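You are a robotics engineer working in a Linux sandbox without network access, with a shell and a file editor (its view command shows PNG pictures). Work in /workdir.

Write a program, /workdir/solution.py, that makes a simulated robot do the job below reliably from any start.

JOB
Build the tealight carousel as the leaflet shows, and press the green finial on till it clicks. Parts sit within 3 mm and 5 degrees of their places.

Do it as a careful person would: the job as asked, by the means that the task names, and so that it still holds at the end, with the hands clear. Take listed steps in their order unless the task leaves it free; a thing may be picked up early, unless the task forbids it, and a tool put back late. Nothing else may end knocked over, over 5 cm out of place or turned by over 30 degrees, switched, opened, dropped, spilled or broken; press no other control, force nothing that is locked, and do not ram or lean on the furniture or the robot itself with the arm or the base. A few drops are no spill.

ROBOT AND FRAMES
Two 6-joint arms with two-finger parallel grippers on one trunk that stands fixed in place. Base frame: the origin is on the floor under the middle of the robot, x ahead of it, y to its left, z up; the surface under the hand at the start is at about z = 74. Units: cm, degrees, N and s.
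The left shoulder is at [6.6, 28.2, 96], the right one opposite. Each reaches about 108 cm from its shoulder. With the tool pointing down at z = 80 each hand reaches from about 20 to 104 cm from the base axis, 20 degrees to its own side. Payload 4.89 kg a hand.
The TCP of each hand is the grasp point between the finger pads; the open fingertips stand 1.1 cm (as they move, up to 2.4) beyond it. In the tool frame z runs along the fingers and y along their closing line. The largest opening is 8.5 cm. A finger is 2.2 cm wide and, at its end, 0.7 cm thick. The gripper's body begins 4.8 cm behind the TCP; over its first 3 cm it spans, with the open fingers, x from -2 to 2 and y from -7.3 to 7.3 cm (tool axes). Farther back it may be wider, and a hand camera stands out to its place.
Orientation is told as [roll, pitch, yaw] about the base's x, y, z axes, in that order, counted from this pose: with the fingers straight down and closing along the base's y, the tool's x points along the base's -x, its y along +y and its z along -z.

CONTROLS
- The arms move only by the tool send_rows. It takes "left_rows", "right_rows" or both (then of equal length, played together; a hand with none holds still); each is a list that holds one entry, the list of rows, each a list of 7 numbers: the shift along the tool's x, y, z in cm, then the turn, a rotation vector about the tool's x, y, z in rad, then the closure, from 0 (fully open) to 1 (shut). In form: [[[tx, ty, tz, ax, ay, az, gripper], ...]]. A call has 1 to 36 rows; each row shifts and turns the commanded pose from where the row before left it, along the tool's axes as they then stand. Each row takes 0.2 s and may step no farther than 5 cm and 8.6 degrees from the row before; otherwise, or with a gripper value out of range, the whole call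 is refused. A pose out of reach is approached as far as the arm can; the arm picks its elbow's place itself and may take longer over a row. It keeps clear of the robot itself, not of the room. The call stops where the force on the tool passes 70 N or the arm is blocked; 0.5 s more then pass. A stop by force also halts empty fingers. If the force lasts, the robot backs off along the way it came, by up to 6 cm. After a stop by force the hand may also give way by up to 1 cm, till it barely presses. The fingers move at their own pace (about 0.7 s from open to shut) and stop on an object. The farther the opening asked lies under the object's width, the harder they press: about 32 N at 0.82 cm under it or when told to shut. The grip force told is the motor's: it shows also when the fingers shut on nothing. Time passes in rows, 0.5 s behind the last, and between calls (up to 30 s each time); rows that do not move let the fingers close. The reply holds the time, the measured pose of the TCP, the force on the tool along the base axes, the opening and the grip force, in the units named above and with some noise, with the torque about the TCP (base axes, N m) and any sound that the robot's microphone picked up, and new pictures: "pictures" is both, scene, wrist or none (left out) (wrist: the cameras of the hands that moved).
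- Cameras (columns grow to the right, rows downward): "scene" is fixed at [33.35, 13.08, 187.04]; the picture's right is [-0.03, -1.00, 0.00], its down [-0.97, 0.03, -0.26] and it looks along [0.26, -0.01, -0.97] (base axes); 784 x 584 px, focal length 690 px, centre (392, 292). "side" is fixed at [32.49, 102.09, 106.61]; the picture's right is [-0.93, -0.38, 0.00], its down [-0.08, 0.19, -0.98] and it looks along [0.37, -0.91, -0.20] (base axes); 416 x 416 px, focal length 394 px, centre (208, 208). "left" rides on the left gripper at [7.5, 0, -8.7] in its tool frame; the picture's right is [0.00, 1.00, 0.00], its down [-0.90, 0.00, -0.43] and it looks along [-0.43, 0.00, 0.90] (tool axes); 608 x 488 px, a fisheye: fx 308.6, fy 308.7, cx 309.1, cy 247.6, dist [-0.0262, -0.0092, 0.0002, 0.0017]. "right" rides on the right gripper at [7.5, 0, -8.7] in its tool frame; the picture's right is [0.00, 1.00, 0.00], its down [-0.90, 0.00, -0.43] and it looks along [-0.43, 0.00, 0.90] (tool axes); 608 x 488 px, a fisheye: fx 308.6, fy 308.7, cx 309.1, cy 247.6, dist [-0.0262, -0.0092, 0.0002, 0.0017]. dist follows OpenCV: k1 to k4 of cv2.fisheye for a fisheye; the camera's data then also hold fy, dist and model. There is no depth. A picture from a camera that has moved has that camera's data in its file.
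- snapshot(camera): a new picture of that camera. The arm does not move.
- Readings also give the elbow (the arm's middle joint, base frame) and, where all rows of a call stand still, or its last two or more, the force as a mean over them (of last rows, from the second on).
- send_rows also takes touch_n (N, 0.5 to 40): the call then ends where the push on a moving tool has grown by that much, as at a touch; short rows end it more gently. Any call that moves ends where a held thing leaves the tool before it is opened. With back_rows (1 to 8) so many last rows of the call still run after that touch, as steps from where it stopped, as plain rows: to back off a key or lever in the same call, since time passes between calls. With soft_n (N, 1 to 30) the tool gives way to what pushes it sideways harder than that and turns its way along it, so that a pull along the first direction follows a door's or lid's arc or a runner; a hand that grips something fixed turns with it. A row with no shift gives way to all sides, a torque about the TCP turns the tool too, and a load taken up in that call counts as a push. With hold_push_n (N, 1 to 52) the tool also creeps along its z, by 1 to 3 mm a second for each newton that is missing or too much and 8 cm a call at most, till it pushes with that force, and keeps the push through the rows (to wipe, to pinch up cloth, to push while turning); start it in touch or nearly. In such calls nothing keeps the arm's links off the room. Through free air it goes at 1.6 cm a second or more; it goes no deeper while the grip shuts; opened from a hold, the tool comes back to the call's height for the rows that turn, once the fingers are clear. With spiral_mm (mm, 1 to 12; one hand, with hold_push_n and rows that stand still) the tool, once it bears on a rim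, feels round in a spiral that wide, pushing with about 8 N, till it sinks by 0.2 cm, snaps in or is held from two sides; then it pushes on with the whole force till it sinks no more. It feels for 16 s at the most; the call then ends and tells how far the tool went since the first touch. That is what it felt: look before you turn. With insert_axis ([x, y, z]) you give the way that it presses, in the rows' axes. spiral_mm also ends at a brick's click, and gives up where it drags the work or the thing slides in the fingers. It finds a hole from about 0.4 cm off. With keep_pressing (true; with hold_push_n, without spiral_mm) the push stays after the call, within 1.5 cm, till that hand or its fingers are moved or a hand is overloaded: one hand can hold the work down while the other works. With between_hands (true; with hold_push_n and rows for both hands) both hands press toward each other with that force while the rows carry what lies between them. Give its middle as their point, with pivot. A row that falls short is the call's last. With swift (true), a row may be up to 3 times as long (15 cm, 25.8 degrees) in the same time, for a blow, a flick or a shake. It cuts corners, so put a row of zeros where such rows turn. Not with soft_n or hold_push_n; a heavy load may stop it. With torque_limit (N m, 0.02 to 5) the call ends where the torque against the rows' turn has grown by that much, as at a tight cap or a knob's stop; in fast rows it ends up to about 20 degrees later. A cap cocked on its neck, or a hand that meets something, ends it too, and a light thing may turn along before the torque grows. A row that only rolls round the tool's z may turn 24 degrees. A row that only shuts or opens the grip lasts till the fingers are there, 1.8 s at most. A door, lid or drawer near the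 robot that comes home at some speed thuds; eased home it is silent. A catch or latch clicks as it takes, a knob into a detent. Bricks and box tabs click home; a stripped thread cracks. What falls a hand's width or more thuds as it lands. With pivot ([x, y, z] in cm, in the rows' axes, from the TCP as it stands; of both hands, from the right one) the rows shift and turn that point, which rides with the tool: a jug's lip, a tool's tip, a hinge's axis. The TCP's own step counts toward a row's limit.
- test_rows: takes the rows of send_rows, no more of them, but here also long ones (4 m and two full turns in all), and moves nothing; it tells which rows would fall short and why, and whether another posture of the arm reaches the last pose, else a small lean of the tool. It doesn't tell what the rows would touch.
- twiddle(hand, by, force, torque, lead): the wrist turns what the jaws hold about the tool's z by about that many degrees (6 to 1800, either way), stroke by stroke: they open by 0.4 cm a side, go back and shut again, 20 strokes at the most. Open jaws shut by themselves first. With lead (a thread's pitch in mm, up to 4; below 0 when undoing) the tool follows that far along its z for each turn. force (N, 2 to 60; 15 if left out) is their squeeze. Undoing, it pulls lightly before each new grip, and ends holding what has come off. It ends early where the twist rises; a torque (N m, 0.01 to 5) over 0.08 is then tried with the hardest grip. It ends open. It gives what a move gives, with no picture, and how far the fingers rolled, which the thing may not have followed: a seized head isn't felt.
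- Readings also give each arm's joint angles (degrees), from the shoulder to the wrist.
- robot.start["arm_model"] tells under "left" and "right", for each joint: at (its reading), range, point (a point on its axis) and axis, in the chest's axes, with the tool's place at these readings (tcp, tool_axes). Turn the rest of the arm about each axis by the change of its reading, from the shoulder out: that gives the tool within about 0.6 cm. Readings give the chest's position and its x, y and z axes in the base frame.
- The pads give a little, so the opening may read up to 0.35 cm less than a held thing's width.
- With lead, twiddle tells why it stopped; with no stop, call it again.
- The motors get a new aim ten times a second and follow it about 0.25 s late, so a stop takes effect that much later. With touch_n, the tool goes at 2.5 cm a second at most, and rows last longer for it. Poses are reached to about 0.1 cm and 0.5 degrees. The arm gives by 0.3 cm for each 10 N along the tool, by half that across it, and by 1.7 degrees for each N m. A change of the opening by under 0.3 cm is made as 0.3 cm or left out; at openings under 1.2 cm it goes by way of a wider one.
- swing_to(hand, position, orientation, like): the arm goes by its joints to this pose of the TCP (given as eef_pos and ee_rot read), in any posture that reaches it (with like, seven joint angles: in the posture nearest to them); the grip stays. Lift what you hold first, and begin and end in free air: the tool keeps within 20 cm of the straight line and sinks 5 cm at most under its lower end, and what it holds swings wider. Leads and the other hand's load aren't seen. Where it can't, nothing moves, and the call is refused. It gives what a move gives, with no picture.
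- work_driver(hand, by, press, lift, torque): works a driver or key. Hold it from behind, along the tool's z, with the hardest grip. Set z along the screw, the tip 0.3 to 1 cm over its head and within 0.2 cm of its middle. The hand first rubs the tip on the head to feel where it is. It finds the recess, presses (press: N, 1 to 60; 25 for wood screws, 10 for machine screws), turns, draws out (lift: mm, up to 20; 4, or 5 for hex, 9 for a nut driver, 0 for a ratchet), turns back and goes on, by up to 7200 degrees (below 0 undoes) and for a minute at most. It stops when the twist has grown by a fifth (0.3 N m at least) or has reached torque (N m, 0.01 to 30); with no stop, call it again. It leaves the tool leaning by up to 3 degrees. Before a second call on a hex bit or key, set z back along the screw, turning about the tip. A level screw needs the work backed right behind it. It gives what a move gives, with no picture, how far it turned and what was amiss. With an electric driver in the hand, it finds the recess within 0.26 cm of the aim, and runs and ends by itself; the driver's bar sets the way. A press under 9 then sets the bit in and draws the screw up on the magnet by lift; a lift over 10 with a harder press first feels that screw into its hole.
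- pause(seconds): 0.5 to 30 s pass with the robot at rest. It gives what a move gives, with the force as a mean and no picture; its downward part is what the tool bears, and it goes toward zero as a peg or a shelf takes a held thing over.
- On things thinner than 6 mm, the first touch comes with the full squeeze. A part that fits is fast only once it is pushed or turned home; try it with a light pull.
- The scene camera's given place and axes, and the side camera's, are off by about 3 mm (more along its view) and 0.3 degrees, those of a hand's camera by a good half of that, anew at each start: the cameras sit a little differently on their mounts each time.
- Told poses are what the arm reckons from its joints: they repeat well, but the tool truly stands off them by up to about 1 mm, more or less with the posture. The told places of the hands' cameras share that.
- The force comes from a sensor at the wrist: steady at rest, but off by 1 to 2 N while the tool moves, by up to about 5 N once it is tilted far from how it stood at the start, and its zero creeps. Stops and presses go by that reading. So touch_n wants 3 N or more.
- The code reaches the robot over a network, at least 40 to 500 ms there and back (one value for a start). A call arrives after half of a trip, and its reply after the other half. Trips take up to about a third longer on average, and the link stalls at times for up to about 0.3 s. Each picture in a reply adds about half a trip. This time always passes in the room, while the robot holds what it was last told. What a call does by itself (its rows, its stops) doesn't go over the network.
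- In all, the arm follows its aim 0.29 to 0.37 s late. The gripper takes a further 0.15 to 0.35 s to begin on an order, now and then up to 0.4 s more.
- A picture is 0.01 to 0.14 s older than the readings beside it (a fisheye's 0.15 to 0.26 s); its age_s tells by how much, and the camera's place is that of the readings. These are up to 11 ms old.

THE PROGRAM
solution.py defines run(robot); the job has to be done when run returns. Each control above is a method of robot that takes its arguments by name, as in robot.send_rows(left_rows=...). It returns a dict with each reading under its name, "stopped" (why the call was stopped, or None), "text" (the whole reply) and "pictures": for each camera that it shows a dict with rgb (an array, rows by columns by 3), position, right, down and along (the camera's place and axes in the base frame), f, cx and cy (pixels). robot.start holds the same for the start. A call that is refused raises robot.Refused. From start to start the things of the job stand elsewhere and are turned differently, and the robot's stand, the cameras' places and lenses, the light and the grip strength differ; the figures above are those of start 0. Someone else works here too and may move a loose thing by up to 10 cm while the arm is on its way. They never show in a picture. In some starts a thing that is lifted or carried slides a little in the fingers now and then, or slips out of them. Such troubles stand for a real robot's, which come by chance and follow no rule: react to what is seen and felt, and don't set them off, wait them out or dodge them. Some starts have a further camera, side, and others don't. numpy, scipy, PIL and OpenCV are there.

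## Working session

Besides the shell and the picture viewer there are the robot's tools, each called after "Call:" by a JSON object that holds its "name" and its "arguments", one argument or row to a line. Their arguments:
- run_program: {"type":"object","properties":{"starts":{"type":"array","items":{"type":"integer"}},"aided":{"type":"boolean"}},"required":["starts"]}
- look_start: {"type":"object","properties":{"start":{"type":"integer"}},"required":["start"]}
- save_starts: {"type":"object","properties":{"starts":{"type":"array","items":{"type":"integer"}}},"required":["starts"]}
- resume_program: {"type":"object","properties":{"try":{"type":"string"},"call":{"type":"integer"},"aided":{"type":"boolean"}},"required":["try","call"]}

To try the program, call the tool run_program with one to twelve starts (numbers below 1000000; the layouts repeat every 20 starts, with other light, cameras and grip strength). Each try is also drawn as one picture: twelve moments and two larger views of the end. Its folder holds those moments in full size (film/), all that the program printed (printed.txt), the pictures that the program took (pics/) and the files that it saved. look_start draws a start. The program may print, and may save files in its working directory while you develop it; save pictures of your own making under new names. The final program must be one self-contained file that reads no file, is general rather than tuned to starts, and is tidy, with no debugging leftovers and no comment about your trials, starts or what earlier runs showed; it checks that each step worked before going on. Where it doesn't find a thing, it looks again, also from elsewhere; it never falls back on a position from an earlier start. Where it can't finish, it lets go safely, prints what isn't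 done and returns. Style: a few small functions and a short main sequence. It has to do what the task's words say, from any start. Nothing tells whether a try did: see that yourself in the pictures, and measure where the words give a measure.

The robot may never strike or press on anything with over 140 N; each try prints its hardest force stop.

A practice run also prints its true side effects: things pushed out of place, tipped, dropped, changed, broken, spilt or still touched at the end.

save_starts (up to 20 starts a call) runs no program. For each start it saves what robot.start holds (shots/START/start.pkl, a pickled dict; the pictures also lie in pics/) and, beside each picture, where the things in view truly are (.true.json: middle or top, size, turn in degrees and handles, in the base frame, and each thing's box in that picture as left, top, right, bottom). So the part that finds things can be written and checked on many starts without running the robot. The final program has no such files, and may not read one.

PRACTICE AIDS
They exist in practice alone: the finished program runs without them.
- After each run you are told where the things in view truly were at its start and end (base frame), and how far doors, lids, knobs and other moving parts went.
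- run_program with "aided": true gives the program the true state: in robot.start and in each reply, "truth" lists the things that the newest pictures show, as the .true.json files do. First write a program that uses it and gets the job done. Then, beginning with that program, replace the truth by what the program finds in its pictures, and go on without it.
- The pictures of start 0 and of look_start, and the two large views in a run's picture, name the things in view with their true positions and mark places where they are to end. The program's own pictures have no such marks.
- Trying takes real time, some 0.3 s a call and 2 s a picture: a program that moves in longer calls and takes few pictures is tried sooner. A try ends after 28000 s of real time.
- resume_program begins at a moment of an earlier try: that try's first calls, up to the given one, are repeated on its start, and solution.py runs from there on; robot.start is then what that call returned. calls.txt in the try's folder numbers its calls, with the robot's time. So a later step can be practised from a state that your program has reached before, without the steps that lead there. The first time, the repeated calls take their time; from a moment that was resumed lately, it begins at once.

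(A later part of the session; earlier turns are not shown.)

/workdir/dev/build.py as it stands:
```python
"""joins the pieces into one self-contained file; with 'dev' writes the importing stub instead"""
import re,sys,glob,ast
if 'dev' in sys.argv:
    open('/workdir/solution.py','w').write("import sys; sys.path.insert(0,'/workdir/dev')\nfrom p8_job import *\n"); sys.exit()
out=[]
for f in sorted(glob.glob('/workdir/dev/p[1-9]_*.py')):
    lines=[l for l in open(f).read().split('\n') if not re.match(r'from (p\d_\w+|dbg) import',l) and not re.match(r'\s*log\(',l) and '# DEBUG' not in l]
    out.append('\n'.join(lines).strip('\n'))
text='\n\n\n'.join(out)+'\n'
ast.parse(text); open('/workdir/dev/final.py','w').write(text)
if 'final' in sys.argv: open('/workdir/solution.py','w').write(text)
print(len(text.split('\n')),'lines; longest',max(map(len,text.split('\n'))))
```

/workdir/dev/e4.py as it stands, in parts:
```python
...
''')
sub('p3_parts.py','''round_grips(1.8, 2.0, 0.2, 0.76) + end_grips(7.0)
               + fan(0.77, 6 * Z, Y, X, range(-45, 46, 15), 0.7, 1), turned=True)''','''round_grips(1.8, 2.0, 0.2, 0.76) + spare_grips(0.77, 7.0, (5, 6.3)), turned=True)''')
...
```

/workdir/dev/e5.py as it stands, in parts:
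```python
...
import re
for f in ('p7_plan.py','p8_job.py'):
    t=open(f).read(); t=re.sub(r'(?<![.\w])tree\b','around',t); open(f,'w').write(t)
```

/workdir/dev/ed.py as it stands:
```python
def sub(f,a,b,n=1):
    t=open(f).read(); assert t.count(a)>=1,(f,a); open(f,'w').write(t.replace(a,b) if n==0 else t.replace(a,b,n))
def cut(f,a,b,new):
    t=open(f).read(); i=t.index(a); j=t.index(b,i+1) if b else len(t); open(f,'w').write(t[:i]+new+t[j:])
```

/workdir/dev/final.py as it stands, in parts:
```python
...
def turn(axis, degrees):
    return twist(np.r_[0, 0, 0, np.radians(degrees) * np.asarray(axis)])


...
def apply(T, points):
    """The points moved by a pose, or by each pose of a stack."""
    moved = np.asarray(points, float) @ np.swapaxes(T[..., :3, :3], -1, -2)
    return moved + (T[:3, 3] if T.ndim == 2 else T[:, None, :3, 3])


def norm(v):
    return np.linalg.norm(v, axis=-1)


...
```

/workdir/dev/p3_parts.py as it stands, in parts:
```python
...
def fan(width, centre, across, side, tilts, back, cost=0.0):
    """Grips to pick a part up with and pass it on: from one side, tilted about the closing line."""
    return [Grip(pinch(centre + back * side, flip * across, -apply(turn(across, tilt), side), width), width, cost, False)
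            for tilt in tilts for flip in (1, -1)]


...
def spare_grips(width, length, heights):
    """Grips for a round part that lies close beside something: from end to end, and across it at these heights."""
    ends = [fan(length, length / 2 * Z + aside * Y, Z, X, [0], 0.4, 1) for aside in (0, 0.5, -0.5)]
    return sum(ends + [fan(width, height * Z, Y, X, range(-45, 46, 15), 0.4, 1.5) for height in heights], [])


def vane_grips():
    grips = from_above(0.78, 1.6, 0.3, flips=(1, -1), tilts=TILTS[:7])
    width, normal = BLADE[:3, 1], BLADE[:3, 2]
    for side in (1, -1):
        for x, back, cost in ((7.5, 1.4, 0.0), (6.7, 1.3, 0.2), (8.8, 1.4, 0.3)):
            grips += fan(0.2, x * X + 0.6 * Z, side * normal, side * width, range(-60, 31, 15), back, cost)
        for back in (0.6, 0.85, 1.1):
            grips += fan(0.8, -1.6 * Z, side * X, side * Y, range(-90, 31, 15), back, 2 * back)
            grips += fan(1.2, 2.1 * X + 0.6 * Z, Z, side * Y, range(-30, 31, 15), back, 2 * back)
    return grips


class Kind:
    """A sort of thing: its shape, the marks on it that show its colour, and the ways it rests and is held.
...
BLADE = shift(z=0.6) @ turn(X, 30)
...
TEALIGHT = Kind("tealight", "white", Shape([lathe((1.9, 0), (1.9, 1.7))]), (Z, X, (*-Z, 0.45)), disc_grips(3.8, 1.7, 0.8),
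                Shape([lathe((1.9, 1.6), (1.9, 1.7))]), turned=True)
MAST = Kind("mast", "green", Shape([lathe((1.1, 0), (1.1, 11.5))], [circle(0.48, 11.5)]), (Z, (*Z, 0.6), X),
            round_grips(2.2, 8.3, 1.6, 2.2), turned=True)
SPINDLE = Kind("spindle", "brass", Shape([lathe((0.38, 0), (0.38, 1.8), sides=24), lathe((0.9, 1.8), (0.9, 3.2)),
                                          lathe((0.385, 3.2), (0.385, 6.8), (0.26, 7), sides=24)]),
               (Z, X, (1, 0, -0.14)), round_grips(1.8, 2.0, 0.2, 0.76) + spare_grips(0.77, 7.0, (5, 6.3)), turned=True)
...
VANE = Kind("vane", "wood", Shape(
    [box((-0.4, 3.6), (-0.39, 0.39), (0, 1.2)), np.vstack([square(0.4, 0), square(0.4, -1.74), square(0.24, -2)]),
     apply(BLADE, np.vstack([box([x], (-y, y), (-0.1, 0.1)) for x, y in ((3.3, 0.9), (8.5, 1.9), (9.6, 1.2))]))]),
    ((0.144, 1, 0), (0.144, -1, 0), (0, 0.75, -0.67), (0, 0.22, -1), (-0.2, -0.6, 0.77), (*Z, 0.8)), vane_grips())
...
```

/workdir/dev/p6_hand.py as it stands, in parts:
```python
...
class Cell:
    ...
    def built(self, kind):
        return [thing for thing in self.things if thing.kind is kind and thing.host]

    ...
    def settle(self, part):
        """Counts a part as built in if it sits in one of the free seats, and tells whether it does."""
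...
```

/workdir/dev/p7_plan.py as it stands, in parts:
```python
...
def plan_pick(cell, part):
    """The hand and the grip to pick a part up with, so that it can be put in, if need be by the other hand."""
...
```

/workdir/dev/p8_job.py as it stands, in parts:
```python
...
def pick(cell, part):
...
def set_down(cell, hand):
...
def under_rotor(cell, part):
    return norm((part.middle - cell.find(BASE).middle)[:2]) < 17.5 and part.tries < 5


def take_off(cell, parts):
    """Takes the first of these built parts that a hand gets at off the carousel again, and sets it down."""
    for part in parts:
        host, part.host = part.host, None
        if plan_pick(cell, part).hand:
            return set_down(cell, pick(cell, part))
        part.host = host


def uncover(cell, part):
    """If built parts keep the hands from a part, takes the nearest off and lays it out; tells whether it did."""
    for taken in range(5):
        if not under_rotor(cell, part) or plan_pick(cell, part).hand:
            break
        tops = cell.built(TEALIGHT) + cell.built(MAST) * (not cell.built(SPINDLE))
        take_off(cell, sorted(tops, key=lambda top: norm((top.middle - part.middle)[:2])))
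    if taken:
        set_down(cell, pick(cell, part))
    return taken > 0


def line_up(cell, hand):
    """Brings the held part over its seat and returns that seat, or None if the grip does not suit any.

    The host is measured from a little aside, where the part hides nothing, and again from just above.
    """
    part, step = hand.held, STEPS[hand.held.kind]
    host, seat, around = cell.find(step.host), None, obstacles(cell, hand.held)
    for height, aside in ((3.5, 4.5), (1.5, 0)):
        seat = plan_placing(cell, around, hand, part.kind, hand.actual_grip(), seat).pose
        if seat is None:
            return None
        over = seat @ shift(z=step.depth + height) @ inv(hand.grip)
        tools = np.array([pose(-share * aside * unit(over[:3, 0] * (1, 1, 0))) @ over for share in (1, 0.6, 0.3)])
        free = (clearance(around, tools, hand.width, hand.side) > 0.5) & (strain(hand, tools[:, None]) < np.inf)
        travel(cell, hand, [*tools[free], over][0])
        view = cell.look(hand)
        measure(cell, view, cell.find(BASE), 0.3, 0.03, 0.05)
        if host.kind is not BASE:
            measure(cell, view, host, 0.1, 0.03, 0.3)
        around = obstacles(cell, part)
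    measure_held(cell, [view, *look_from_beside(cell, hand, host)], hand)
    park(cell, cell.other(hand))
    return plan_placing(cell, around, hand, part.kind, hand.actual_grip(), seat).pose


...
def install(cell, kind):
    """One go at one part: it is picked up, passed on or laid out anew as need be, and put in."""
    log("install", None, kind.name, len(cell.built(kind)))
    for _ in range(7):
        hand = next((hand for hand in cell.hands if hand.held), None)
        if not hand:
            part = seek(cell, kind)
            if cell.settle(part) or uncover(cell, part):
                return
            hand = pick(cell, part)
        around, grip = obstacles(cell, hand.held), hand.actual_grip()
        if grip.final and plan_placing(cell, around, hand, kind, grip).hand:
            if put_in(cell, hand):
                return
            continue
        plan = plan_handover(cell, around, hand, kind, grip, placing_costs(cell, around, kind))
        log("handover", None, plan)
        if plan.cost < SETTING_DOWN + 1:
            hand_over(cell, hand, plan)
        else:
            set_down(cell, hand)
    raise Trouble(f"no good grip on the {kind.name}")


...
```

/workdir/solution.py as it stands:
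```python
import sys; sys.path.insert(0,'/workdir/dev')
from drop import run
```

```bash
cd /workdir/dev; cat > e6.py <<'E'
from ed import *
cut('p8_job.py','def take_off(','def line_up(','''def uncover(cell, part):
    """Takes the mast and the tealights off again, nearest first, till a part that fell among them can be laid out."""
    tops = cell.built(TEALIGHT) + cell.built(MAST) * (not cell.built(SPINDLE))
    for top in sorted(tops, key=lambda top: norm((top.middle - part.middle)[:2])):
        top.host = None
        set_down(cell, pick(cell, top))
        if plan_pick(cell, part).hand:
            break
    set_down(cell, pick(cell, part))


''')
sub('p8_job.py','''            if cell.settle(part) or uncover(cell, part):
                return
''','''            if cell.settle(part):
                return
            if under_rotor(cell, part) and not cell.built(VANE) and not plan_pick(cell, part).hand:
                return uncover(cell, part)
''')
sub('p3_parts.py','''range(-45, 46, 15), 0.4, 1.5) for height in heights], [])''','''range(-45, 46, 15), back, 1.5)
                       for height in heights for back in (0.4, 0.7)], [])''')
sub('p3_parts.py','''range(-30, 31, 15), back, 2 * back)
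    return grips
''','''range(-30, 31, 15), back, 2 * back)
    awkward = [fan(3.8, apply(BLADE, 8.4 * X), width, side * normal, range(-45, 46, 15), 0.6, 4) for side in (1, -1)]
    awkward += [fan(0.8, -1.5 * Z, across, -Z, range(-75, 76, 15), 0.6, 4) for across in (X, Y)]
    return grips + [grip._replace(tool=grip.tool @ turn(X, lean)) for grip in sum(awkward, []) for lean in (0, 15, -15)]
''')
E
python e6.py; OMP_NUM_THREADS=1 python t25.py | grep -v finial
```

```text
19 spindle [-1.3 -3.1  0.7] inf | mast 0.3 -> inf | tealight 2.5 -> inf | tealight 2.5 -> 15.3 (0.77, 1.5, False, 1.4)
14 spindle [-1.3  2.9  0.6] inf | mast 0.2 -> inf | tealight 2.7 -> 12.5 (0.76, 0.7, False, 1.4)
19 spindle [-1.3 -2.7  0.7] inf | mast 0.3 -> inf | tealight 2.8 -> 13.0 (0.76, 0.7, False, 1.4)
17 vane [-7.8 -0.4  1. ] 9.5 (3.8, 4, False, 1.4)
2 vane [-1.3  3.1  1.8] inf | tealight 6.2 -> inf | tealight 8.2 -> inf | tealight 3.2 -> inf | tealight inf None
```

```bash
cd /workdir/dev; python build.py dev; python build.py; python -c "import p8_job"; OMP_NUM_THREADS=1 timeout 500 python tv.py 3 7 2>&1 | tail -5 | cut -c1-200
```

```text
1707 lines; longest 137
3: base leaf bloc hold mast hub fini teal vane spin 5.0
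7: base leaf bloc hold maste[1.5] hub fini teal vane spin 4.2
```

Call:
{"name": "run_program", "arguments": {
  "starts": [24,25,26,27,28,29,30,31,32,33,34,35]
}}

```text
start 24: the program ran to its end; ended at 1181 s after 568 calls; force stops 0; side effects: none; picture: runs/018_start24/film.png
truly, at the start (base frame, cm): carousel base middle [66.1, 15.7, 76.0], turned -77.0 degrees; tealight middle [80.6, 33.1, 75.1], turned -101.0 degrees; tealight middle [62.1, 38.6, 75.1], turned -15.0 degrees; tealight middle [48.1, 36.5, 75.1], turned 26.0 degrees; tealight middle [74.3, 44.7, 75.1], turned -170.0 degrees; green mast middle [74.0, 38.2, 80.3], turned 91.0 degrees; brass spindle middle [63.9, 32.8, 77.5], turned -45.0 degrees; red hub middle [41.0, 4.0, 75.3], turned -88.0 degrees; wooden vane middle [51.4, 6.4, 75.1], turned -100.0 degrees; wooden vane middle [55.0, -20.7, 75.1], turned -93.0 degrees; wooden vane middle [73.0, -12.2, 76.5], turned 0.0 degrees; wooden vane middle [91.3, 12.7, 75.1], turned 39.0 degrees; wooden vane middle [76.5, -37.4, 75.1], turned -48.0 degrees; wooden vane middle [61.0, -36.6, 75.1], turned -107.0 degrees; green finial middle [74.7, -22.7, 74.9], turned -103.0 degrees; mast holder middle [74.1, 35.4, 75.3], turned -89.0 degrees
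truly, at the end (base frame, cm): carousel base middle [66.1, 15.7, 76.0], turned -77.0 degrees; tealight middle [69.5, 21.3, 76.9], turned -104.0 degrees; tealight middle [60.5, 19.1, 76.9], turned -32.0 degrees; tealight middle [71.6, 12.2, 76.9], turned 21.0 degrees; tealight middle [62.6, 10.1, 76.9], turned 143.0 degrees; green mast middle [66.1, 15.7, 81.5], turned 66.0 degrees; brass spindle middle [66.1, 15.7, 89.0], turned -63.0 degrees; red hub middle [66.1, 15.7, 90.0], turned -76.0 degrees; wooden vane middle [67.6, 9.5, 91.0], turned -76.0 degrees; wooden vane middle [70.8, 20.2, 91.0], turned 44.0 degrees; wooden vane middle [72.3, 13.9, 91.0], turned -16.0 degrees; wooden vane middle [60.0, 17.6, 91.0], turned 164.0 degrees; wooden vane middle [61.5, 11.3, 91.0], turned -136.0 degrees; wooden vane middle [64.6, 22.0, 91.0], turned 104.0 degrees; green finial middle [66.1, 15.7, 93.1], turned -64.0 degrees; pink tablet middle [36.9, -52.0, 79.0], turned -90.0 degrees
Trouble: the tealight slipped out of the left hand.
Trouble: the tealight slipped out of the left hand.
The carousel is built, and the finial has clicked on.

start 25: the program ran to its end; ended at 1265 s after 556 calls; force stops 0; side effects: none; picture: runs/018_start25/film.png
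truly, at the start (base frame, cm): carousel base middle [66.3, 2.5, 76.0], turned -93.0 degrees; tealight middle [55.8, 25.6, 75.1], turned -104.0 degrees; tealight middle [73.0, 27.3, 75.1], turned 41.0 degrees; tealight middle [49.4, 20.1, 75.1], turned 69.0 degrees; tealight middle [42.1, 33.2, 75.1], turned -153.0 degrees; green mast middle [65.8, 29.2, 80.3], turned 92.0 degrees; brass spindle middle [88.0, 5.8, 77.5], turned -123.0 degrees; red hub middle [88.8, -0.7, 75.3], turned -164.0 degrees; wooden vane middle [46.8, 11.0, 75.1], turned 137.0 degrees; wooden vane middle [47.6, 0.0, 75.1], turned 141.0 degrees; wooden vane middle [82.6, -43.0, 75.1], turned -17.0 degrees; wooden vane middle [40.6, -11.5, 75.1], turned -142.0 degrees; wooden vane middle [55.8, -19.6, 75.1], turned 55.0 degrees; wooden vane middle [87.8, -19.3, 75.1], turned 58.0 degrees; green finial middle [76.1, -11.9, 74.9], turned 157.0 degrees; mast holder middle [65.9, 26.4, 75.3], turned -88.0 degrees
truly, at the end (base frame, cm): carousel base middle [66.3, 2.5, 76.0], turned -93.0 degrees; tealight middle [61.9, 7.4, 76.9], turned -123.0 degrees; tealight middle [70.7, -2.4, 76.9], turned 20.0 degrees; tealight middle [71.2, 7.0, 76.9], turned 62.0 degrees; tealight middle [61.4, -1.9, 76.9], turned 177.0 degrees; green mast middle [66.3, 2.5, 81.5], turned 70.0 degrees; brass spindle middle [66.3, 2.5, 89.0], turned -133.0 degrees; red hub middle [66.3, 2.5, 90.0], turned 177.0 degrees; wooden vane middle [62.8, -2.9, 91.0], turned -123.0 degrees; wooden vane middle [69.2, -3.2, 91.0], turned -63.0 degrees; wooden vane middle [59.9, 2.9, 91.0], turned 177.0 degrees; wooden vane middle [69.9, 7.9, 91.0], turned 57.0 degrees; wooden vane middle [72.8, 2.2, 91.0], turned -3.0 degrees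; wooden vane middle [63.4, 8.3, 91.0], turned 117.0 degrees; green finial middle [66.3, 2.5, 93.1], turned -57.0 degrees; pink tablet middle [36.9, -62.0, 79.0], turned -90.0 degrees
The carousel is built, and the finial has clicked on.

start 26: the program ran to its end; ended at 1165 s after 538 calls; force stops 0; side effects: none; picture: runs/018_start26/film.png
truly, at the start (base frame, cm): carousel base middle [69.1, 15.9, 76.0], turned -93.0 degrees; tealight middle [54.4, 11.7, 75.1], turned -178.0 degrees; tealight middle [43.3, 12.0, 75.1], turned -81.0 degrees; tealight middle [60.2, 34.2, 75.1], turned 119.0 degrees; tealight middle [49.7, 35.5, 75.1], turned 75.0 degrees; green mast middle [69.0, 37.1, 80.3], turned 91.0 degrees; brass spindle middle [83.9, 8.2, 77.5], turned -72.0 degrees; red hub middle [46.9, 2.1, 75.3], turned 71.0 degrees; wooden vane middle [47.7, -9.3, 75.1], turned 11.0 degrees; wooden vane middle [84.1, -9.5, 75.1], turned -91.0 degrees; wooden vane middle [58.6, -9.7, 75.1], turned 124.0 degrees; wooden vane middle [61.0, -24.1, 75.2], turned -75.0 degrees; wooden vane middle [63.9, -37.2, 75.1], turned -154.0 degrees; wooden vane middle [73.0, -26.0, 76.5], turned 0.0 degrees; green finial middle [52.9, -20.6, 74.9], turned 130.0 degrees; mast holder middle [69.0, 34.3, 75.3], turned -89.0 degrees
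truly, at the end (base frame, cm): carousel base middle [69.1, 15.9, 76.0], turned -92.0 degrees; tealight middle [64.3, 11.4, 76.9], turned -170.0 degrees; tealight middle [73.6, 11.1, 76.9], turned -69.0 degrees; tealight middle [64.6, 20.8, 76.9], turned 100.0 degrees; tealight middle [74.0, 20.4, 76.9], turned 79.0 degrees; green mast middle [69.1, 15.9, 81.5], turned 64.0 degrees; brass spindle middle [69.1, 15.9, 89.0], turned -66.0 degrees; red hub middle [69.1, 15.9, 90.0], turned 87.0 degrees; wooden vane middle [63.4, 12.9, 91.0], turned -153.0 degrees; wooden vane middle [74.6, 12.4, 91.0], turned -33.0 degrees; wooden vane middle [68.8, 9.4, 91.0], turned -93.0 degrees; wooden vane middle [63.7, 19.3, 91.0], turned 147.0 degrees; wooden vane middle [69.4, 22.3, 91.0], turned 87.0 degrees; wooden vane middle [74.9, 18.8, 91.0], turned 27.0 degrees; green finial middle [69.1, 15.9, 93.1], turned -78.0 degrees; pink tablet middle [36.9, -52.0, 79.0], turned -90.0 degrees
Trouble: the tealight is not where it was.
The carousel is built, and the finial has clicked on.

start 27: the program ran to its end; ended at 1088 s after 524 calls; force stops 0; side effects: none; picture: runs/018_start27/film.png
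truly, at the start (base frame, cm): carousel base middle [60.0, 10.6, 76.0], turned -81.0 degrees; tealight middle [75.9, 3.0, 75.1], turned 93.0 degrees; tealight middle [80.3, 39.8, 75.1], turned -99.0 degrees; tealight middle [65.4, 37.1, 75.1], turned -30.0 degrees; tealight middle [39.3, 28.7, 75.1], turned -9.0 degrees; green mast middle [76.4, 27.8, 80.3], turned 82.0 degrees; brass spindle middle [66.4, 30.5, 77.5], turned -164.0 degrees; red hub middle [57.3, -7.2, 75.3], turned -177.0 degrees; wooden vane middle [62.1, -19.2, 75.1], turned -121.0 degrees; wooden vane middle [61.0, -33.9, 75.1], turned -119.0 degrees; wooden vane middle [86.1, -15.7, 75.1], turned 11.0 degrees; wooden vane middle [43.4, -15.2, 75.1], turned 156.0 degrees; wooden vane middle [74.5, -25.1, 76.5], turned 2.0 degrees; wooden vane middle [71.3, -37.1, 75.1], turned 173.0 degrees; green finial middle [77.2, -9.4, 74.9], turned 23.0 degrees; mast holder middle [76.0, 25.1, 75.3], turned -98.0 degrees
truly, at the end (base frame, cm): carousel base middle [60.0, 10.6, 76.0], turned -81.0 degrees; tealight middle [65.3, 6.7, 76.9], turned 87.0 degrees; tealight middle [56.1, 5.3, 76.9], turned -138.0 degrees; tealight middle [64.0, 15.9, 76.9], turned -56.0 degrees; tealight middle [54.7, 14.5, 76.9], turned -18.0 degrees; green mast middle [60.0, 10.6, 81.5], turned 63.0 degrees; brass spindle middle [60.0, 10.6, 89.0], turned 174.0 degrees; red hub middle [60.0, 10.5, 90.0], turned -172.0 degrees; wooden vane middle [66.4, 11.4, 91.0], turned 8.0 degrees; wooden vane middle [56.1, 15.6, 91.0], turned 128.0 degrees; wooden vane middle [62.5, 16.5, 91.0], turned 68.0 degrees; wooden vane middle [57.6, 4.6, 91.0], turned -112.0 degrees; wooden vane middle [64.0, 5.5, 91.0], turned -52.0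 degrees; wooden vane middle [53.6, 9.7, 91.0], turned -172.0 degrees; green finial middle [60.0, 10.6, 93.1], turned -66.0 degrees; pink tablet middle [36.9, -57.0, 79.0], turned -90.0 degrees
The carousel is built, and the finial has clicked on.

start 28: the program ran to its end; ended at 1090 s after 557 calls; force stops 0; side effects: none; picture: runs/018_start28/film.png
truly, at the start (base frame, cm): carousel base middle [67.5, 15.6, 76.0], turned -93.0 degrees; tealight middle [62.4, 52.8, 75.1], turned -159.0 degrees; tealight middle [47.0, 30.4, 75.1], turned -72.0 degrees; tealight middle [56.3, 42.1, 75.1], turned -103.0 degrees; tealight middle [54.4, 33.5, 75.1], turned -13.0 degrees; green mast middle [74.2, 41.3, 80.3], turned 60.0 degrees; brass spindle middle [48.3, 18.6, 77.5], turned 11.0 degrees; red hub middle [88.8, -13.3, 75.3], turned -19.0 degrees; wooden vane middle [70.1, -2.7, 75.1], turned 106.0 degrees; wooden vane middle [86.4, 6.9, 75.1], turned 41.0 degrees; wooden vane middle [71.2, -12.2, 76.5], turned 0.0 degrees; wooden vane middle [74.0, -27.0, 75.1], turned -81.0 degrees; wooden vane middle [48.7, -4.2, 75.1], turned 79.0 degrees; wooden vane middle [51.7, -16.2, 75.1], turned 137.0 degrees; green finial middle [49.0, 11.7, 74.9], turned -117.0 degrees; vane holder middle [65.3, -14.5, 75.4], turned -90.0 degrees
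truly, at the end (base frame, cm): carousel base middle [67.5, 15.6, 76.0], turned -93.0 degrees; tealight middle [62.6, 11.1, 76.9], turned 158.0 degrees; tealight middle [63.1, 20.4, 76.9], turned -74.0 degrees; tealight middle [71.9, 10.7, 76.9], turned -130.0 degrees; tealight middle [72.4, 20.0, 76.9], turned -35.0 degrees; green mast middle [67.5, 15.6, 81.5], turned 45.0 degrees; brass spindle middle [67.5, 15.6, 89.0], turned 20.0 degrees; red hub middle [67.5, 15.6, 90.0], turned 29.0 degrees; wooden vane middle [62.0, 18.9, 91.0], turned 149.0 degrees; wooden vane middle [67.6, 22.0, 91.0], turned 89.0 degrees; wooden vane middle [73.1, 12.3, 91.0], turned -31.0 degrees; wooden vane middle [61.9, 12.5, 91.0], turned -151.0 degrees; wooden vane middle [73.2, 18.7, 91.0], turned 29.0 degrees; wooden vane middle [67.5, 9.2, 91.0], turned -91.0 degrees; green finial middle [67.5, 15.6, 93.1], turned 132.0 degrees; pink tablet middle [36.9, -52.0, 79.0], turned -90.0 degrees
Trouble: the tealight is not where it was.
Trouble: the left hand did not get hold of the tealight.
The carousel is built, and the finial has clicked on.

start 29: the program ran to its end; ended at 1396 s after 608 calls; force stops 0; side effects: none; picture: runs/018_start29/film.png
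truly, at the start (base frame, cm): carousel base middle [76.5, 8.4, 76.0], turned -82.0 degrees; tealight middle [70.2, 47.0, 75.1], turned -111.0 degrees; tealight middle [62.3, 30.5, 75.1], turned -128.0 degrees; tealight middle [61.2, 12.1, 75.1], turned -133.0 degrees; tealight middle [56.1, 19.2, 75.1], turned -27.0 degrees; green mast middle [74.6, 35.5, 80.3], turned 79.0 degrees; brass spindle middle [74.4, 24.1, 77.5], turned 63.0 degrees; red hub middle [54.8, -5.1, 75.3], turned 133.0 degrees; wooden vane middle [46.1, 13.2, 75.1], turned 155.0 degrees; wooden vane middle [85.7, -16.8, 75.1], turned -153.0 degrees; wooden vane middle [57.5, -37.8, 75.1], turned -20.0 degrees; wooden vane middle [58.1, -20.5, 75.1], turned -48.0 degrees; wooden vane middle [60.7, -31.8, 75.1], turned 143.0 degrees; wooden vane middle [86.0, -30.8, 75.1], turned -120.0 degrees; green finial middle [91.5, -6.7, 74.9], turned -86.0 degrees; vane holder middle [72.2, -19.5, 75.4], turned -90.0 degrees
truly, at the end (base frame, cm): carousel base middle [76.5, 8.4, 76.0], turned -82.0 degrees; tealight middle [72.6, 3.2, 76.9], turned -150.0 degrees; tealight middle [81.8, 4.5, 76.9], turned -148.0 degrees; tealight middle [71.2, 12.4, 76.9], turned -127.0 degrees; tealight middle [80.4, 13.7, 76.9], turned -22.0 degrees; green mast middle [76.5, 8.4, 81.5], turned 57.0 degrees; brass spindle middle [76.5, 8.4, 89.0], turned 57.0 degrees; red hub middle [76.5, 8.4, 90.0], turned 159.0 degrees; wooden vane middle [82.5, 6.1, 91.0], turned -21.0 degrees; wooden vane middle [77.5, 2.0, 91.0], turned -81.0 degrees; wooden vane middle [70.5, 10.7, 91.0], turned 159.0 degrees; wooden vane middle [71.5, 4.4, 91.0], turned -141.0 degrees; wooden vane middle [75.6, 14.8, 91.0], turned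 99.0 degrees; wooden vane middle [81.6, 12.4, 91.0], turned 39.0 degrees; green finial middle [76.5, 8.4, 93.1], turned 67.0 degrees; pink tablet middle [41.9, -57.0, 79.0], turned -90.0 degrees
Trouble: the vane slipped out of the right hand.
Trouble: the finial slipped out of the right hand.
The carousel is built, and the finial has clicked on.

start 30: the program ran to its end; ended at 1145 s after 556 calls; force stops 0; side effects: none; picture: runs/018_start30/film.png
truly, at the start (base frame, cm): carousel base middle [65.2, 8.8, 76.0], turned 7.0 degrees; tealight middle [82.3, -0.5, 75.1], turned 65.0 degrees; tealight middle [49.6, 10.9, 75.1], turned -145.0 degrees; tealight middle [80.4, 7.2, 75.1], turned 0.0 degrees; tealight middle [58.5, 42.3, 75.1], turned -112.0 degrees; green mast middle [67.9, 36.8, 80.3], turned 83.0 degrees; brass spindle middle [73.5, 25.3, 77.5], turned -165.0 degrees; red hub middle [40.2, -12.2, 75.3], turned 124.0 degrees; wooden vane middle [59.9, -25.7, 75.1], turned -24.0 degrees; wooden vane middle [42.6, -0.2, 75.1], turned -136.0 degrees; wooden vane middle [57.3, -36.6, 75.1], turned 81.0 degrees; wooden vane middle [80.4, -26.7, 75.1], turned 150.0 degrees; wooden vane middle [74.0, -40.8, 75.1], turned 79.0 degrees; wooden vane middle [93.8, -2.2, 75.1], turned -32.0 degrees; green finial middle [55.7, -8.9, 74.9], turned -82.0 degrees; vane holder middle [67.6, -20.7, 75.4], turned -89.0 degrees
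truly, at the end (base frame, cm): carousel base middle [65.2, 8.8, 76.0], turned 7.0 degrees; tealight middle [70.4, 4.7, 76.9], turned 59.0 degrees; tealight middle [60.1, 12.9, 76.9], turned -139.0 degrees; tealight middle [69.3, 14.0, 76.9], turned 4.0 degrees; tealight middle [61.2, 3.6, 76.9], turned -150.0 degrees; green mast middle [65.2, 8.8, 81.5], turned 51.0 degrees; brass spindle middle [65.3, 8.8, 89.0], turned -173.0 degrees; red hub middle [65.3, 8.8, 90.0], turned 156.0 degrees; wooden vane middle [70.5, 12.6, 91.0], turned 36.0 degrees; wooden vane middle [66.0, 2.4, 91.0], turned -84.0 degrees; wooden vane middle [60.1, 5.0, 91.0], turned -144.0 degrees; wooden vane middle [64.6, 15.2, 91.0], turned 96.0 degrees; wooden vane middle [59.4, 11.4, 91.0], turned 156.0 degrees; wooden vane middle [71.2, 6.2, 91.0], turned -24.0 degrees; green finial middle [65.3, 8.8, 93.1], turned -83.0 degrees; pink tablet middle [36.9, -57.0, 79.0], turned -90.0 degrees
The carousel is built, and the finial has clicked on.

start 31: the program ran to its end; ended at 1051 s after 524 calls; force stops 0; side effects: none; picture: runs/018_start31/film.png
truly, at the start (base frame, cm): carousel base middle [66.3, 18.7, 76.0], turned -87.0 degrees; tealight middle [64.5, 51.9, 75.1], turned -115.0 degrees; tealight middle [40.8, 18.3, 75.1], turned -157.0 degrees; tealight middle [53.5, 3.8, 75.1], turned 126.0 degrees; tealight middle [37.6, 38.1, 75.1], turned 167.0 degrees; green mast middle [67.9, 40.7, 80.3], turned 81.0 degrees; brass spindle middle [58.4, 34.7, 77.5], turned -171.0 degrees; red hub middle [47.1, 31.1, 75.3], turned -89.0 degrees; wooden vane middle [39.9, 1.1, 75.1], turned 14.0 degrees; wooden vane middle [69.0, -0.7, 76.5], turned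 6.0 degrees; wooden vane middle [51.0, -21.4, 75.1], turned -106.0 degrees; wooden vane middle [84.9, -16.9, 75.1], turned -9.0 degrees; wooden vane middle [64.7, -33.7, 75.1], turned 164.0 degrees; wooden vane middle [56.5, -27.3, 75.1], turned -102.0 degrees; green finial middle [88.6, 14.9, 74.9], turned -51.0 degrees; mast holder middle [67.5, 37.9, 75.3], turned -99.0 degrees
truly, at the end (base frame, cm): carousel base middle [66.3, 18.7, 76.0], turned -87.0 degrees; tealight middle [61.3, 23.2, 76.9], turned -148.0 degrees; tealight middle [71.2, 14.4, 76.9], turned -154.0 degrees; tealight middle [61.9, 13.8, 76.9], turned 138.0 degrees; tealight middle [70.6, 23.7, 76.9], turned 144.0 degrees; green mast middle [66.3, 18.7, 81.5], turned 60.0 degrees; brass spindle middle [66.3, 18.7, 89.0], turned 178.0 degrees; red hub middle [66.3, 18.7, 90.0], turned -87.0 degrees; wooden vane middle [66.7, 12.3, 91.0], turned -87.0 degrees; wooden vane middle [71.7, 22.3, 91.0], turned 33.0 degrees; wooden vane middle [60.9, 15.1, 91.0], turned -147.0 degrees; wooden vane middle [72.1, 15.8, 91.0], turned -27.0 degrees; wooden vane middle [65.9, 25.1, 91.0], turned 93.0 degrees; wooden vane middle [60.5, 21.6, 91.0], turned 153.0 degrees; green finial middle [66.3, 18.7, 93.1], turned -161.0 degrees; pink tablet middle [31.9, -47.0, 79.0], turned -90.0 degrees
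The carousel is built, and the finial has clicked on.

start 32: the program ran to its end; ended at 1020 s after 537 calls; force stops 0; side effects: none; picture: runs/018_start32/film.png
truly, at the start (base frame, cm): carousel base middle [61.7, 8.5, 76.0], turned -165.0 degrees; tealight middle [38.8, 37.3, 75.1], turned 110.0 degrees; tealight middle [58.7, 26.1, 75.1], turned 170.0 degrees; tealight middle [41.1, 24.8, 75.1], turned -15.0 degrees; tealight middle [55.8, 44.4, 75.1], turned -109.0 degrees; green mast middle [69.7, 32.3, 80.3], turned 91.0 degrees; brass spindle middle [80.5, 2.0, 77.5], turned -157.0 degrees; red hub middle [39.5, 8.2, 75.3], turned -160.0 degrees; wooden vane middle [67.5, -12.5, 75.1], turned -98.0 degrees; wooden vane middle [87.9, -9.2, 75.1], turned -45.0 degrees; wooden vane middle [42.2, -28.6, 75.1], turned -137.0 degrees; wooden vane middle [35.3, -4.9, 75.1], turned -110.0 degrees; wooden vane middle [84.7, -21.2, 75.1], turned -79.0 degrees; wooden vane middle [73.4, -29.2, 75.1], turned 4.0 degrees; green finial middle [52.5, -22.5, 74.9], turned 148.0 degrees; vane holder middle [62.2, -19.5, 75.4], turned -90.0 degrees
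truly, at the end (base frame, cm): carousel base middle [61.7, 8.5, 76.0], turned -165.0 degrees; tealight middle [58.5, 2.7, 76.9], turned 78.0 degrees; tealight middle [65.0, 14.2, 76.9], turned 157.0 degrees; tealight middle [56.0, 11.8, 76.9], turned -32.0 degrees; tealight middle [67.4, 5.2, 76.9], turned -154.0 degrees; green mast middle [61.7, 8.5, 81.5], turned 74.0 degrees; brass spindle middle [61.7, 8.5, 89.0], turned -157.0 degrees; red hub middle [61.8, 8.5, 90.0], turned -166.0 degrees; wooden vane middle [60.0, 2.3, 91.0], turned -106.0 degrees; wooden vane middle [68.0, 10.1, 91.0], turned 14.0 degrees; wooden vane middle [57.3, 13.1, 91.0], turned 134.0 degrees; wooden vane middle [66.3, 3.9, 91.0], turned -46.0 degrees; wooden vane middle [55.5, 6.9, 91.0], turned -166.0 degrees; wooden vane middle [63.5, 14.7, 91.0], turned 74.0 degrees; green finial middle [61.7, 8.5, 93.1], turned -75.0 degrees; pink tablet middle [31.9, -57.0, 79.0], turned -90.0 degrees
The carousel is built, and the finial has clicked on.

start 33: the program ran to its end; ended at 1035 s after 833 calls; force stops 0; side effects: none; picture: runs/018_start33/film.png
truly, at the start (base frame, cm): carousel base middle [65.0, 11.2, 76.0], turned -91.0 degrees; tealight middle [64.3, 48.6, 75.1], turned -71.0 degrees; tealight middle [56.1, 35.5, 75.1], turned -155.0 degrees; tealight middle [80.3, -2.0, 75.1], turned -123.0 degrees; tealight middle [36.6, 25.0, 75.1], turned -7.0 degrees; green mast middle [71.7, 31.7, 80.3], turned 93.0 degrees; brass spindle middle [62.3, 28.3, 77.5], turned 64.0 degrees; red hub middle [42.9, 17.3, 75.3], turned -21.0 degrees; wooden vane middle [53.7, -14.8, 75.1], turned -123.0 degrees; wooden vane middle [50.1, 1.1, 75.1],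 turned 77.0 degrees; wooden vane middle [74.3, -14.1, 75.1], turned 82.0 degrees; wooden vane middle [43.0, -25.4, 75.1], turned -139.0 degrees; wooden vane middle [70.5, -34.2, 75.1], turned -114.0 degrees; wooden vane middle [40.0, -7.1, 75.1], turned 157.0 degrees; green finial middle [69.5, -10.0, 74.9], turned 149.0 degrees; vane holder middle [62.2, -19.5, 75.4], turned -90.0 degrees
truly, at the end (base frame, cm): carousel base middle [65.0, 11.2, 76.0], turned -91.0 degrees; tealight middle [64.3, 48.6, 75.1], turned -71.0 degrees; tealight middle [69.6, 6.4, 76.9], turned -174.0 degrees; tealight middle [60.2, 6.5, 76.9], turned -124.0 degrees; tealight middle [60.3, 16.0, 76.9], turned -52.0 degrees; green mast middle [71.7, 31.7, 80.3], turned 93.0 degrees; brass spindle middle [62.3, 28.3, 77.5], turned 64.0 degrees; red hub middle [42.9, 17.3, 75.3], turned -21.0 degrees; wooden vane middle [53.7, -14.8, 75.1], turned -123.0 degrees; wooden vane middle [50.1, 1.1, 75.1], turned 77.0 degrees; wooden vane middle [74.3, -14.1, 75.1], turned 82.0 degrees; wooden vane middle [43.0, -25.4, 75.1], turned -139.0 degrees; wooden vane middle [70.5, -34.2, 75.1], turned -114.0 degrees; wooden vane middle [40.0, -7.1, 75.1], turned 157.0 degrees; green finial middle [69.5, -10.0, 74.9], turned 149.0 degrees; pink tablet middle [31.9, -57.0, 79.0], turned -90.0 degrees
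Trouble: the right hand has no free way.
Trouble: the right hand has no free way.
Trouble: the right hand has no free way.
Trouble: the right hand has no free way.
Trouble: the right hand has no free way.
Trouble: the right hand has no free way.
Trouble: the right hand has no free way.
Trouble: the right hand has no free way.
Trouble: the right hand has no free way.
Trouble: the right hand has no free way.
Trouble: the right hand has no free way.
Trouble: the right hand has no free way.
Trouble: the right hand has no free way.
Trouble: the right hand has no free way.
Trouble: the right hand has no free way.
Not done: 1 x tealight, 1 x mast, 1 x spindle, 1 x hub, 6 x vane, 1 x finial, the finial's click

start 34: the program ran to its end; ended at 1043 s after 535 calls; force stops 0; side effects: none; picture: runs/018_start34/film.png
truly, at the start (base frame, cm): carousel base middle [67.9, 13.5, 76.0], turned -90.0 degrees; tealight middle [63.5, 39.8, 75.1], turned -70.0 degrees; tealight middle [67.0, 32.0, 75.1], turned -156.0 degrees; tealight middle [50.5, 16.7, 75.1], turned -20.0 degrees; tealight middle [60.6, 48.0, 75.1], turned 57.0 degrees; green mast middle [74.1, 37.7, 80.3], turned 88.0 degrees; brass spindle middle [62.0, 26.3, 77.5], turned -149.0 degrees; red hub middle [59.1, -7.1, 75.3], turned -70.0 degrees; wooden vane middle [88.3, 5.3, 75.1], turned -135.0 degrees; wooden vane middle [50.1, 7.6, 75.1], turned -179.0 degrees; wooden vane middle [81.9, -5.4, 75.1], turned -57.0 degrees; wooden vane middle [44.0, -9.4, 75.1], turned -120.0 degrees; wooden vane middle [49.6, -5.3, 75.1], turned 87.0 degrees; wooden vane middle [84.5, -28.9, 75.1], turned -133.0 degrees; green finial middle [55.6, -34.6, 74.9], turned 49.0 degrees; vane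 holder middle [67.2, -14.5, 75.4], turned -90.0 degrees
truly, at the end (base frame, cm): carousel base middle [67.9, 13.5, 76.0], turned -90.0 degrees; tealight middle [63.2, 8.8, 76.9], turned -103.0 degrees; tealight middle [72.6, 18.1, 76.9], turned -170.0 degrees; tealight middle [63.3, 18.1, 76.9], turned -20.0 degrees; tealight middle [72.6, 8.8, 76.9], turned 25.0 degrees; green mast middle [67.9, 13.5, 81.5], turned 62.0 degrees; brass spindle middle [67.9, 13.5, 89.0], turned -162.0 degrees; red hub middle [67.9, 13.5, 90.0], turned -60.0 degrees; wooden vane middle [74.4, 13.5, 91.0], turned 0.0 degrees; wooden vane middle [71.1, 7.9, 91.0], turned -60.0 degrees; wooden vane middle [64.7, 7.9, 91.0], turned -120.0 degrees; wooden vane middle [64.7, 19.1, 91.0], turned 120.0 degrees; wooden vane middle [71.2, 19.1, 91.0], turned 60.0 degrees; wooden vane middle [61.5, 13.5, 91.0], turned 180.0 degrees; green finial middle [67.9, 13.5, 93.1], turned -75.0 degrees; pink tablet middle [36.9, -52.0, 79.0], turned -90.0 degrees
The carousel is built, and the finial has clicked on.

start 35: the program ran to its end; ended at 1143 s after 540 calls; force stops 0; side effects: none; picture: runs/018_start35/film.png
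truly, at the start (base frame, cm): carousel base middle [65.9, 15.4, 76.0], turned 15.0 degrees; tealight middle [42.0, 24.7, 75.1], turned 57.0 degrees; tealight middle [61.0, 41.2, 75.1], turned -98.0 degrees; tealight middle [46.9, 16.5, 75.1], turned 176.0 degrees; tealight middle [50.5, 50.5, 75.1], turned -95.0 degrees; green mast middle [69.4, 40.2, 80.3], turned 75.0 degrees; brass spindle middle [61.0, 35.5, 77.5], turned -173.0 degrees; red hub middle [47.4, -6.9, 75.3], turned 171.0 degrees; wooden vane middle [68.0, -3.0, 76.5], turned 0.0 degrees; wooden vane middle [44.6, -29.5, 75.1], turned -167.0 degrees; wooden vane middle [85.9, -8.0, 75.1], turned 143.0 degrees; wooden vane middle [33.8, 8.1, 75.1], turned 141.0 degrees; wooden vane middle [35.1, -3.0, 75.1], turned 149.0 degrees; wooden vane middle [74.0, -27.6, 75.1], turned 118.0 degrees; green finial middle [48.2, -15.1, 74.9], turned 41.0 degrees; vane holder middle [62.2, -14.5, 75.4], turned -90.0 degrees
truly, at the end (base frame, cm): carousel base middle [65.9, 15.4, 76.0], turned 15.0 degrees; tealight middle [69.2, 21.0, 76.9], turned 31.0 degrees; tealight middle [60.2, 18.7, 76.9], turned -127.0 degrees; tealight middle [71.7, 12.1, 76.9], turned -174.0 degrees; tealight middle [62.6, 9.7, 76.9], turned -142.0 degrees; green mast middle [65.9, 15.4, 81.5], turned 47.0 degrees; brass spindle middle [65.9, 15.3, 89.0], turned 170.0 degrees; red hub middle [65.9, 15.4, 90.0], turned -167.0 degrees; wooden vane middle [72.2, 16.9, 91.0], turned 13.0 degrees; wooden vane middle [59.6, 13.9, 91.0], turned -167.0 degrees; wooden vane middle [70.4, 10.7, 91.0], turned -46.0 degrees; wooden vane middle [64.1, 9.2, 91.0], turned -107.0 degrees; wooden vane middle [67.8, 21.5, 91.0], turned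 73.0 degrees; wooden vane middle [61.5, 20.0, 91.0], turned 134.0 degrees; green finial middle [65.9, 15.3, 93.1], turned -90.0 degrees; pink tablet middle [31.9, -52.0, 79.0], turned -90.0 degrees
Trouble: the left hand did not get hold of the tealight.
The carousel is built, and the finial has clicked on.
```

```bash
cd /workdir/dev; ls; cat lg.sh; wc -l p*.py; ls ../runs | tail -20
```

```text
__pycache__
base.py
build.py
dbg.py
drop.py
drops.txt
e1.py
e2.py
e3.py
e4.py
e5.py
e6.py
ed.py
final.py
fitdev.py
fix0.pkl
good_015.py
ld.py
lg.sh
ov.py
p1_geometry.py
p2_robot.py
p3_parts.py
p4_vision.py
p5_find.py
p6_hand.py
p7_plan.py
p8_job.py
st.py
t1.py
t10.py
t11.py
t12.py
t13.py
t14.py
t15.py
t16.py
t17.py
t18.py
t19.py
t2.py
t20.py
t21.py
t22.py
t23.py
t24.py
t25.py
t26.py
t3.py
t4.py
t5.py
t6.py
t7.py
t8.py
t9.py
tb.py
tp.py
tv.py
vw.py
#!/bin/bash
# lg.sh RUN START FROM TO
sed -n "$3,$4p" /workdir/runs/$(printf %03d $1)_start$2/log.txt | sed -E 's/ f [0-9.]+ F \[[^]]*\]//g; s/TROUBLE (.*)$/TROUBLE \1/; s/([ (-])0\./\1./g; s/STOP row [0-9]+ \((left|right) hand\)/STOP/g' | cut -c1-${5:-150}
  172 p1_geometry.py
   95 p2_robot.py
  161 p3_parts.py
  204 p4_vision.py
  190 p5_find.py
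  178 p6_hand.py
  292 p7_plan.py
  446 p8_job.py
 1738 total
016_start19
016_start2
017_start13
017_start14
017_start16
017_start17
017_start19
017_start2
018_start24
018_start25
018_start26
018_start27
018_start28
018_start29
018_start30
018_start31
018_start32
018_start33
018_start34
018_start35
```

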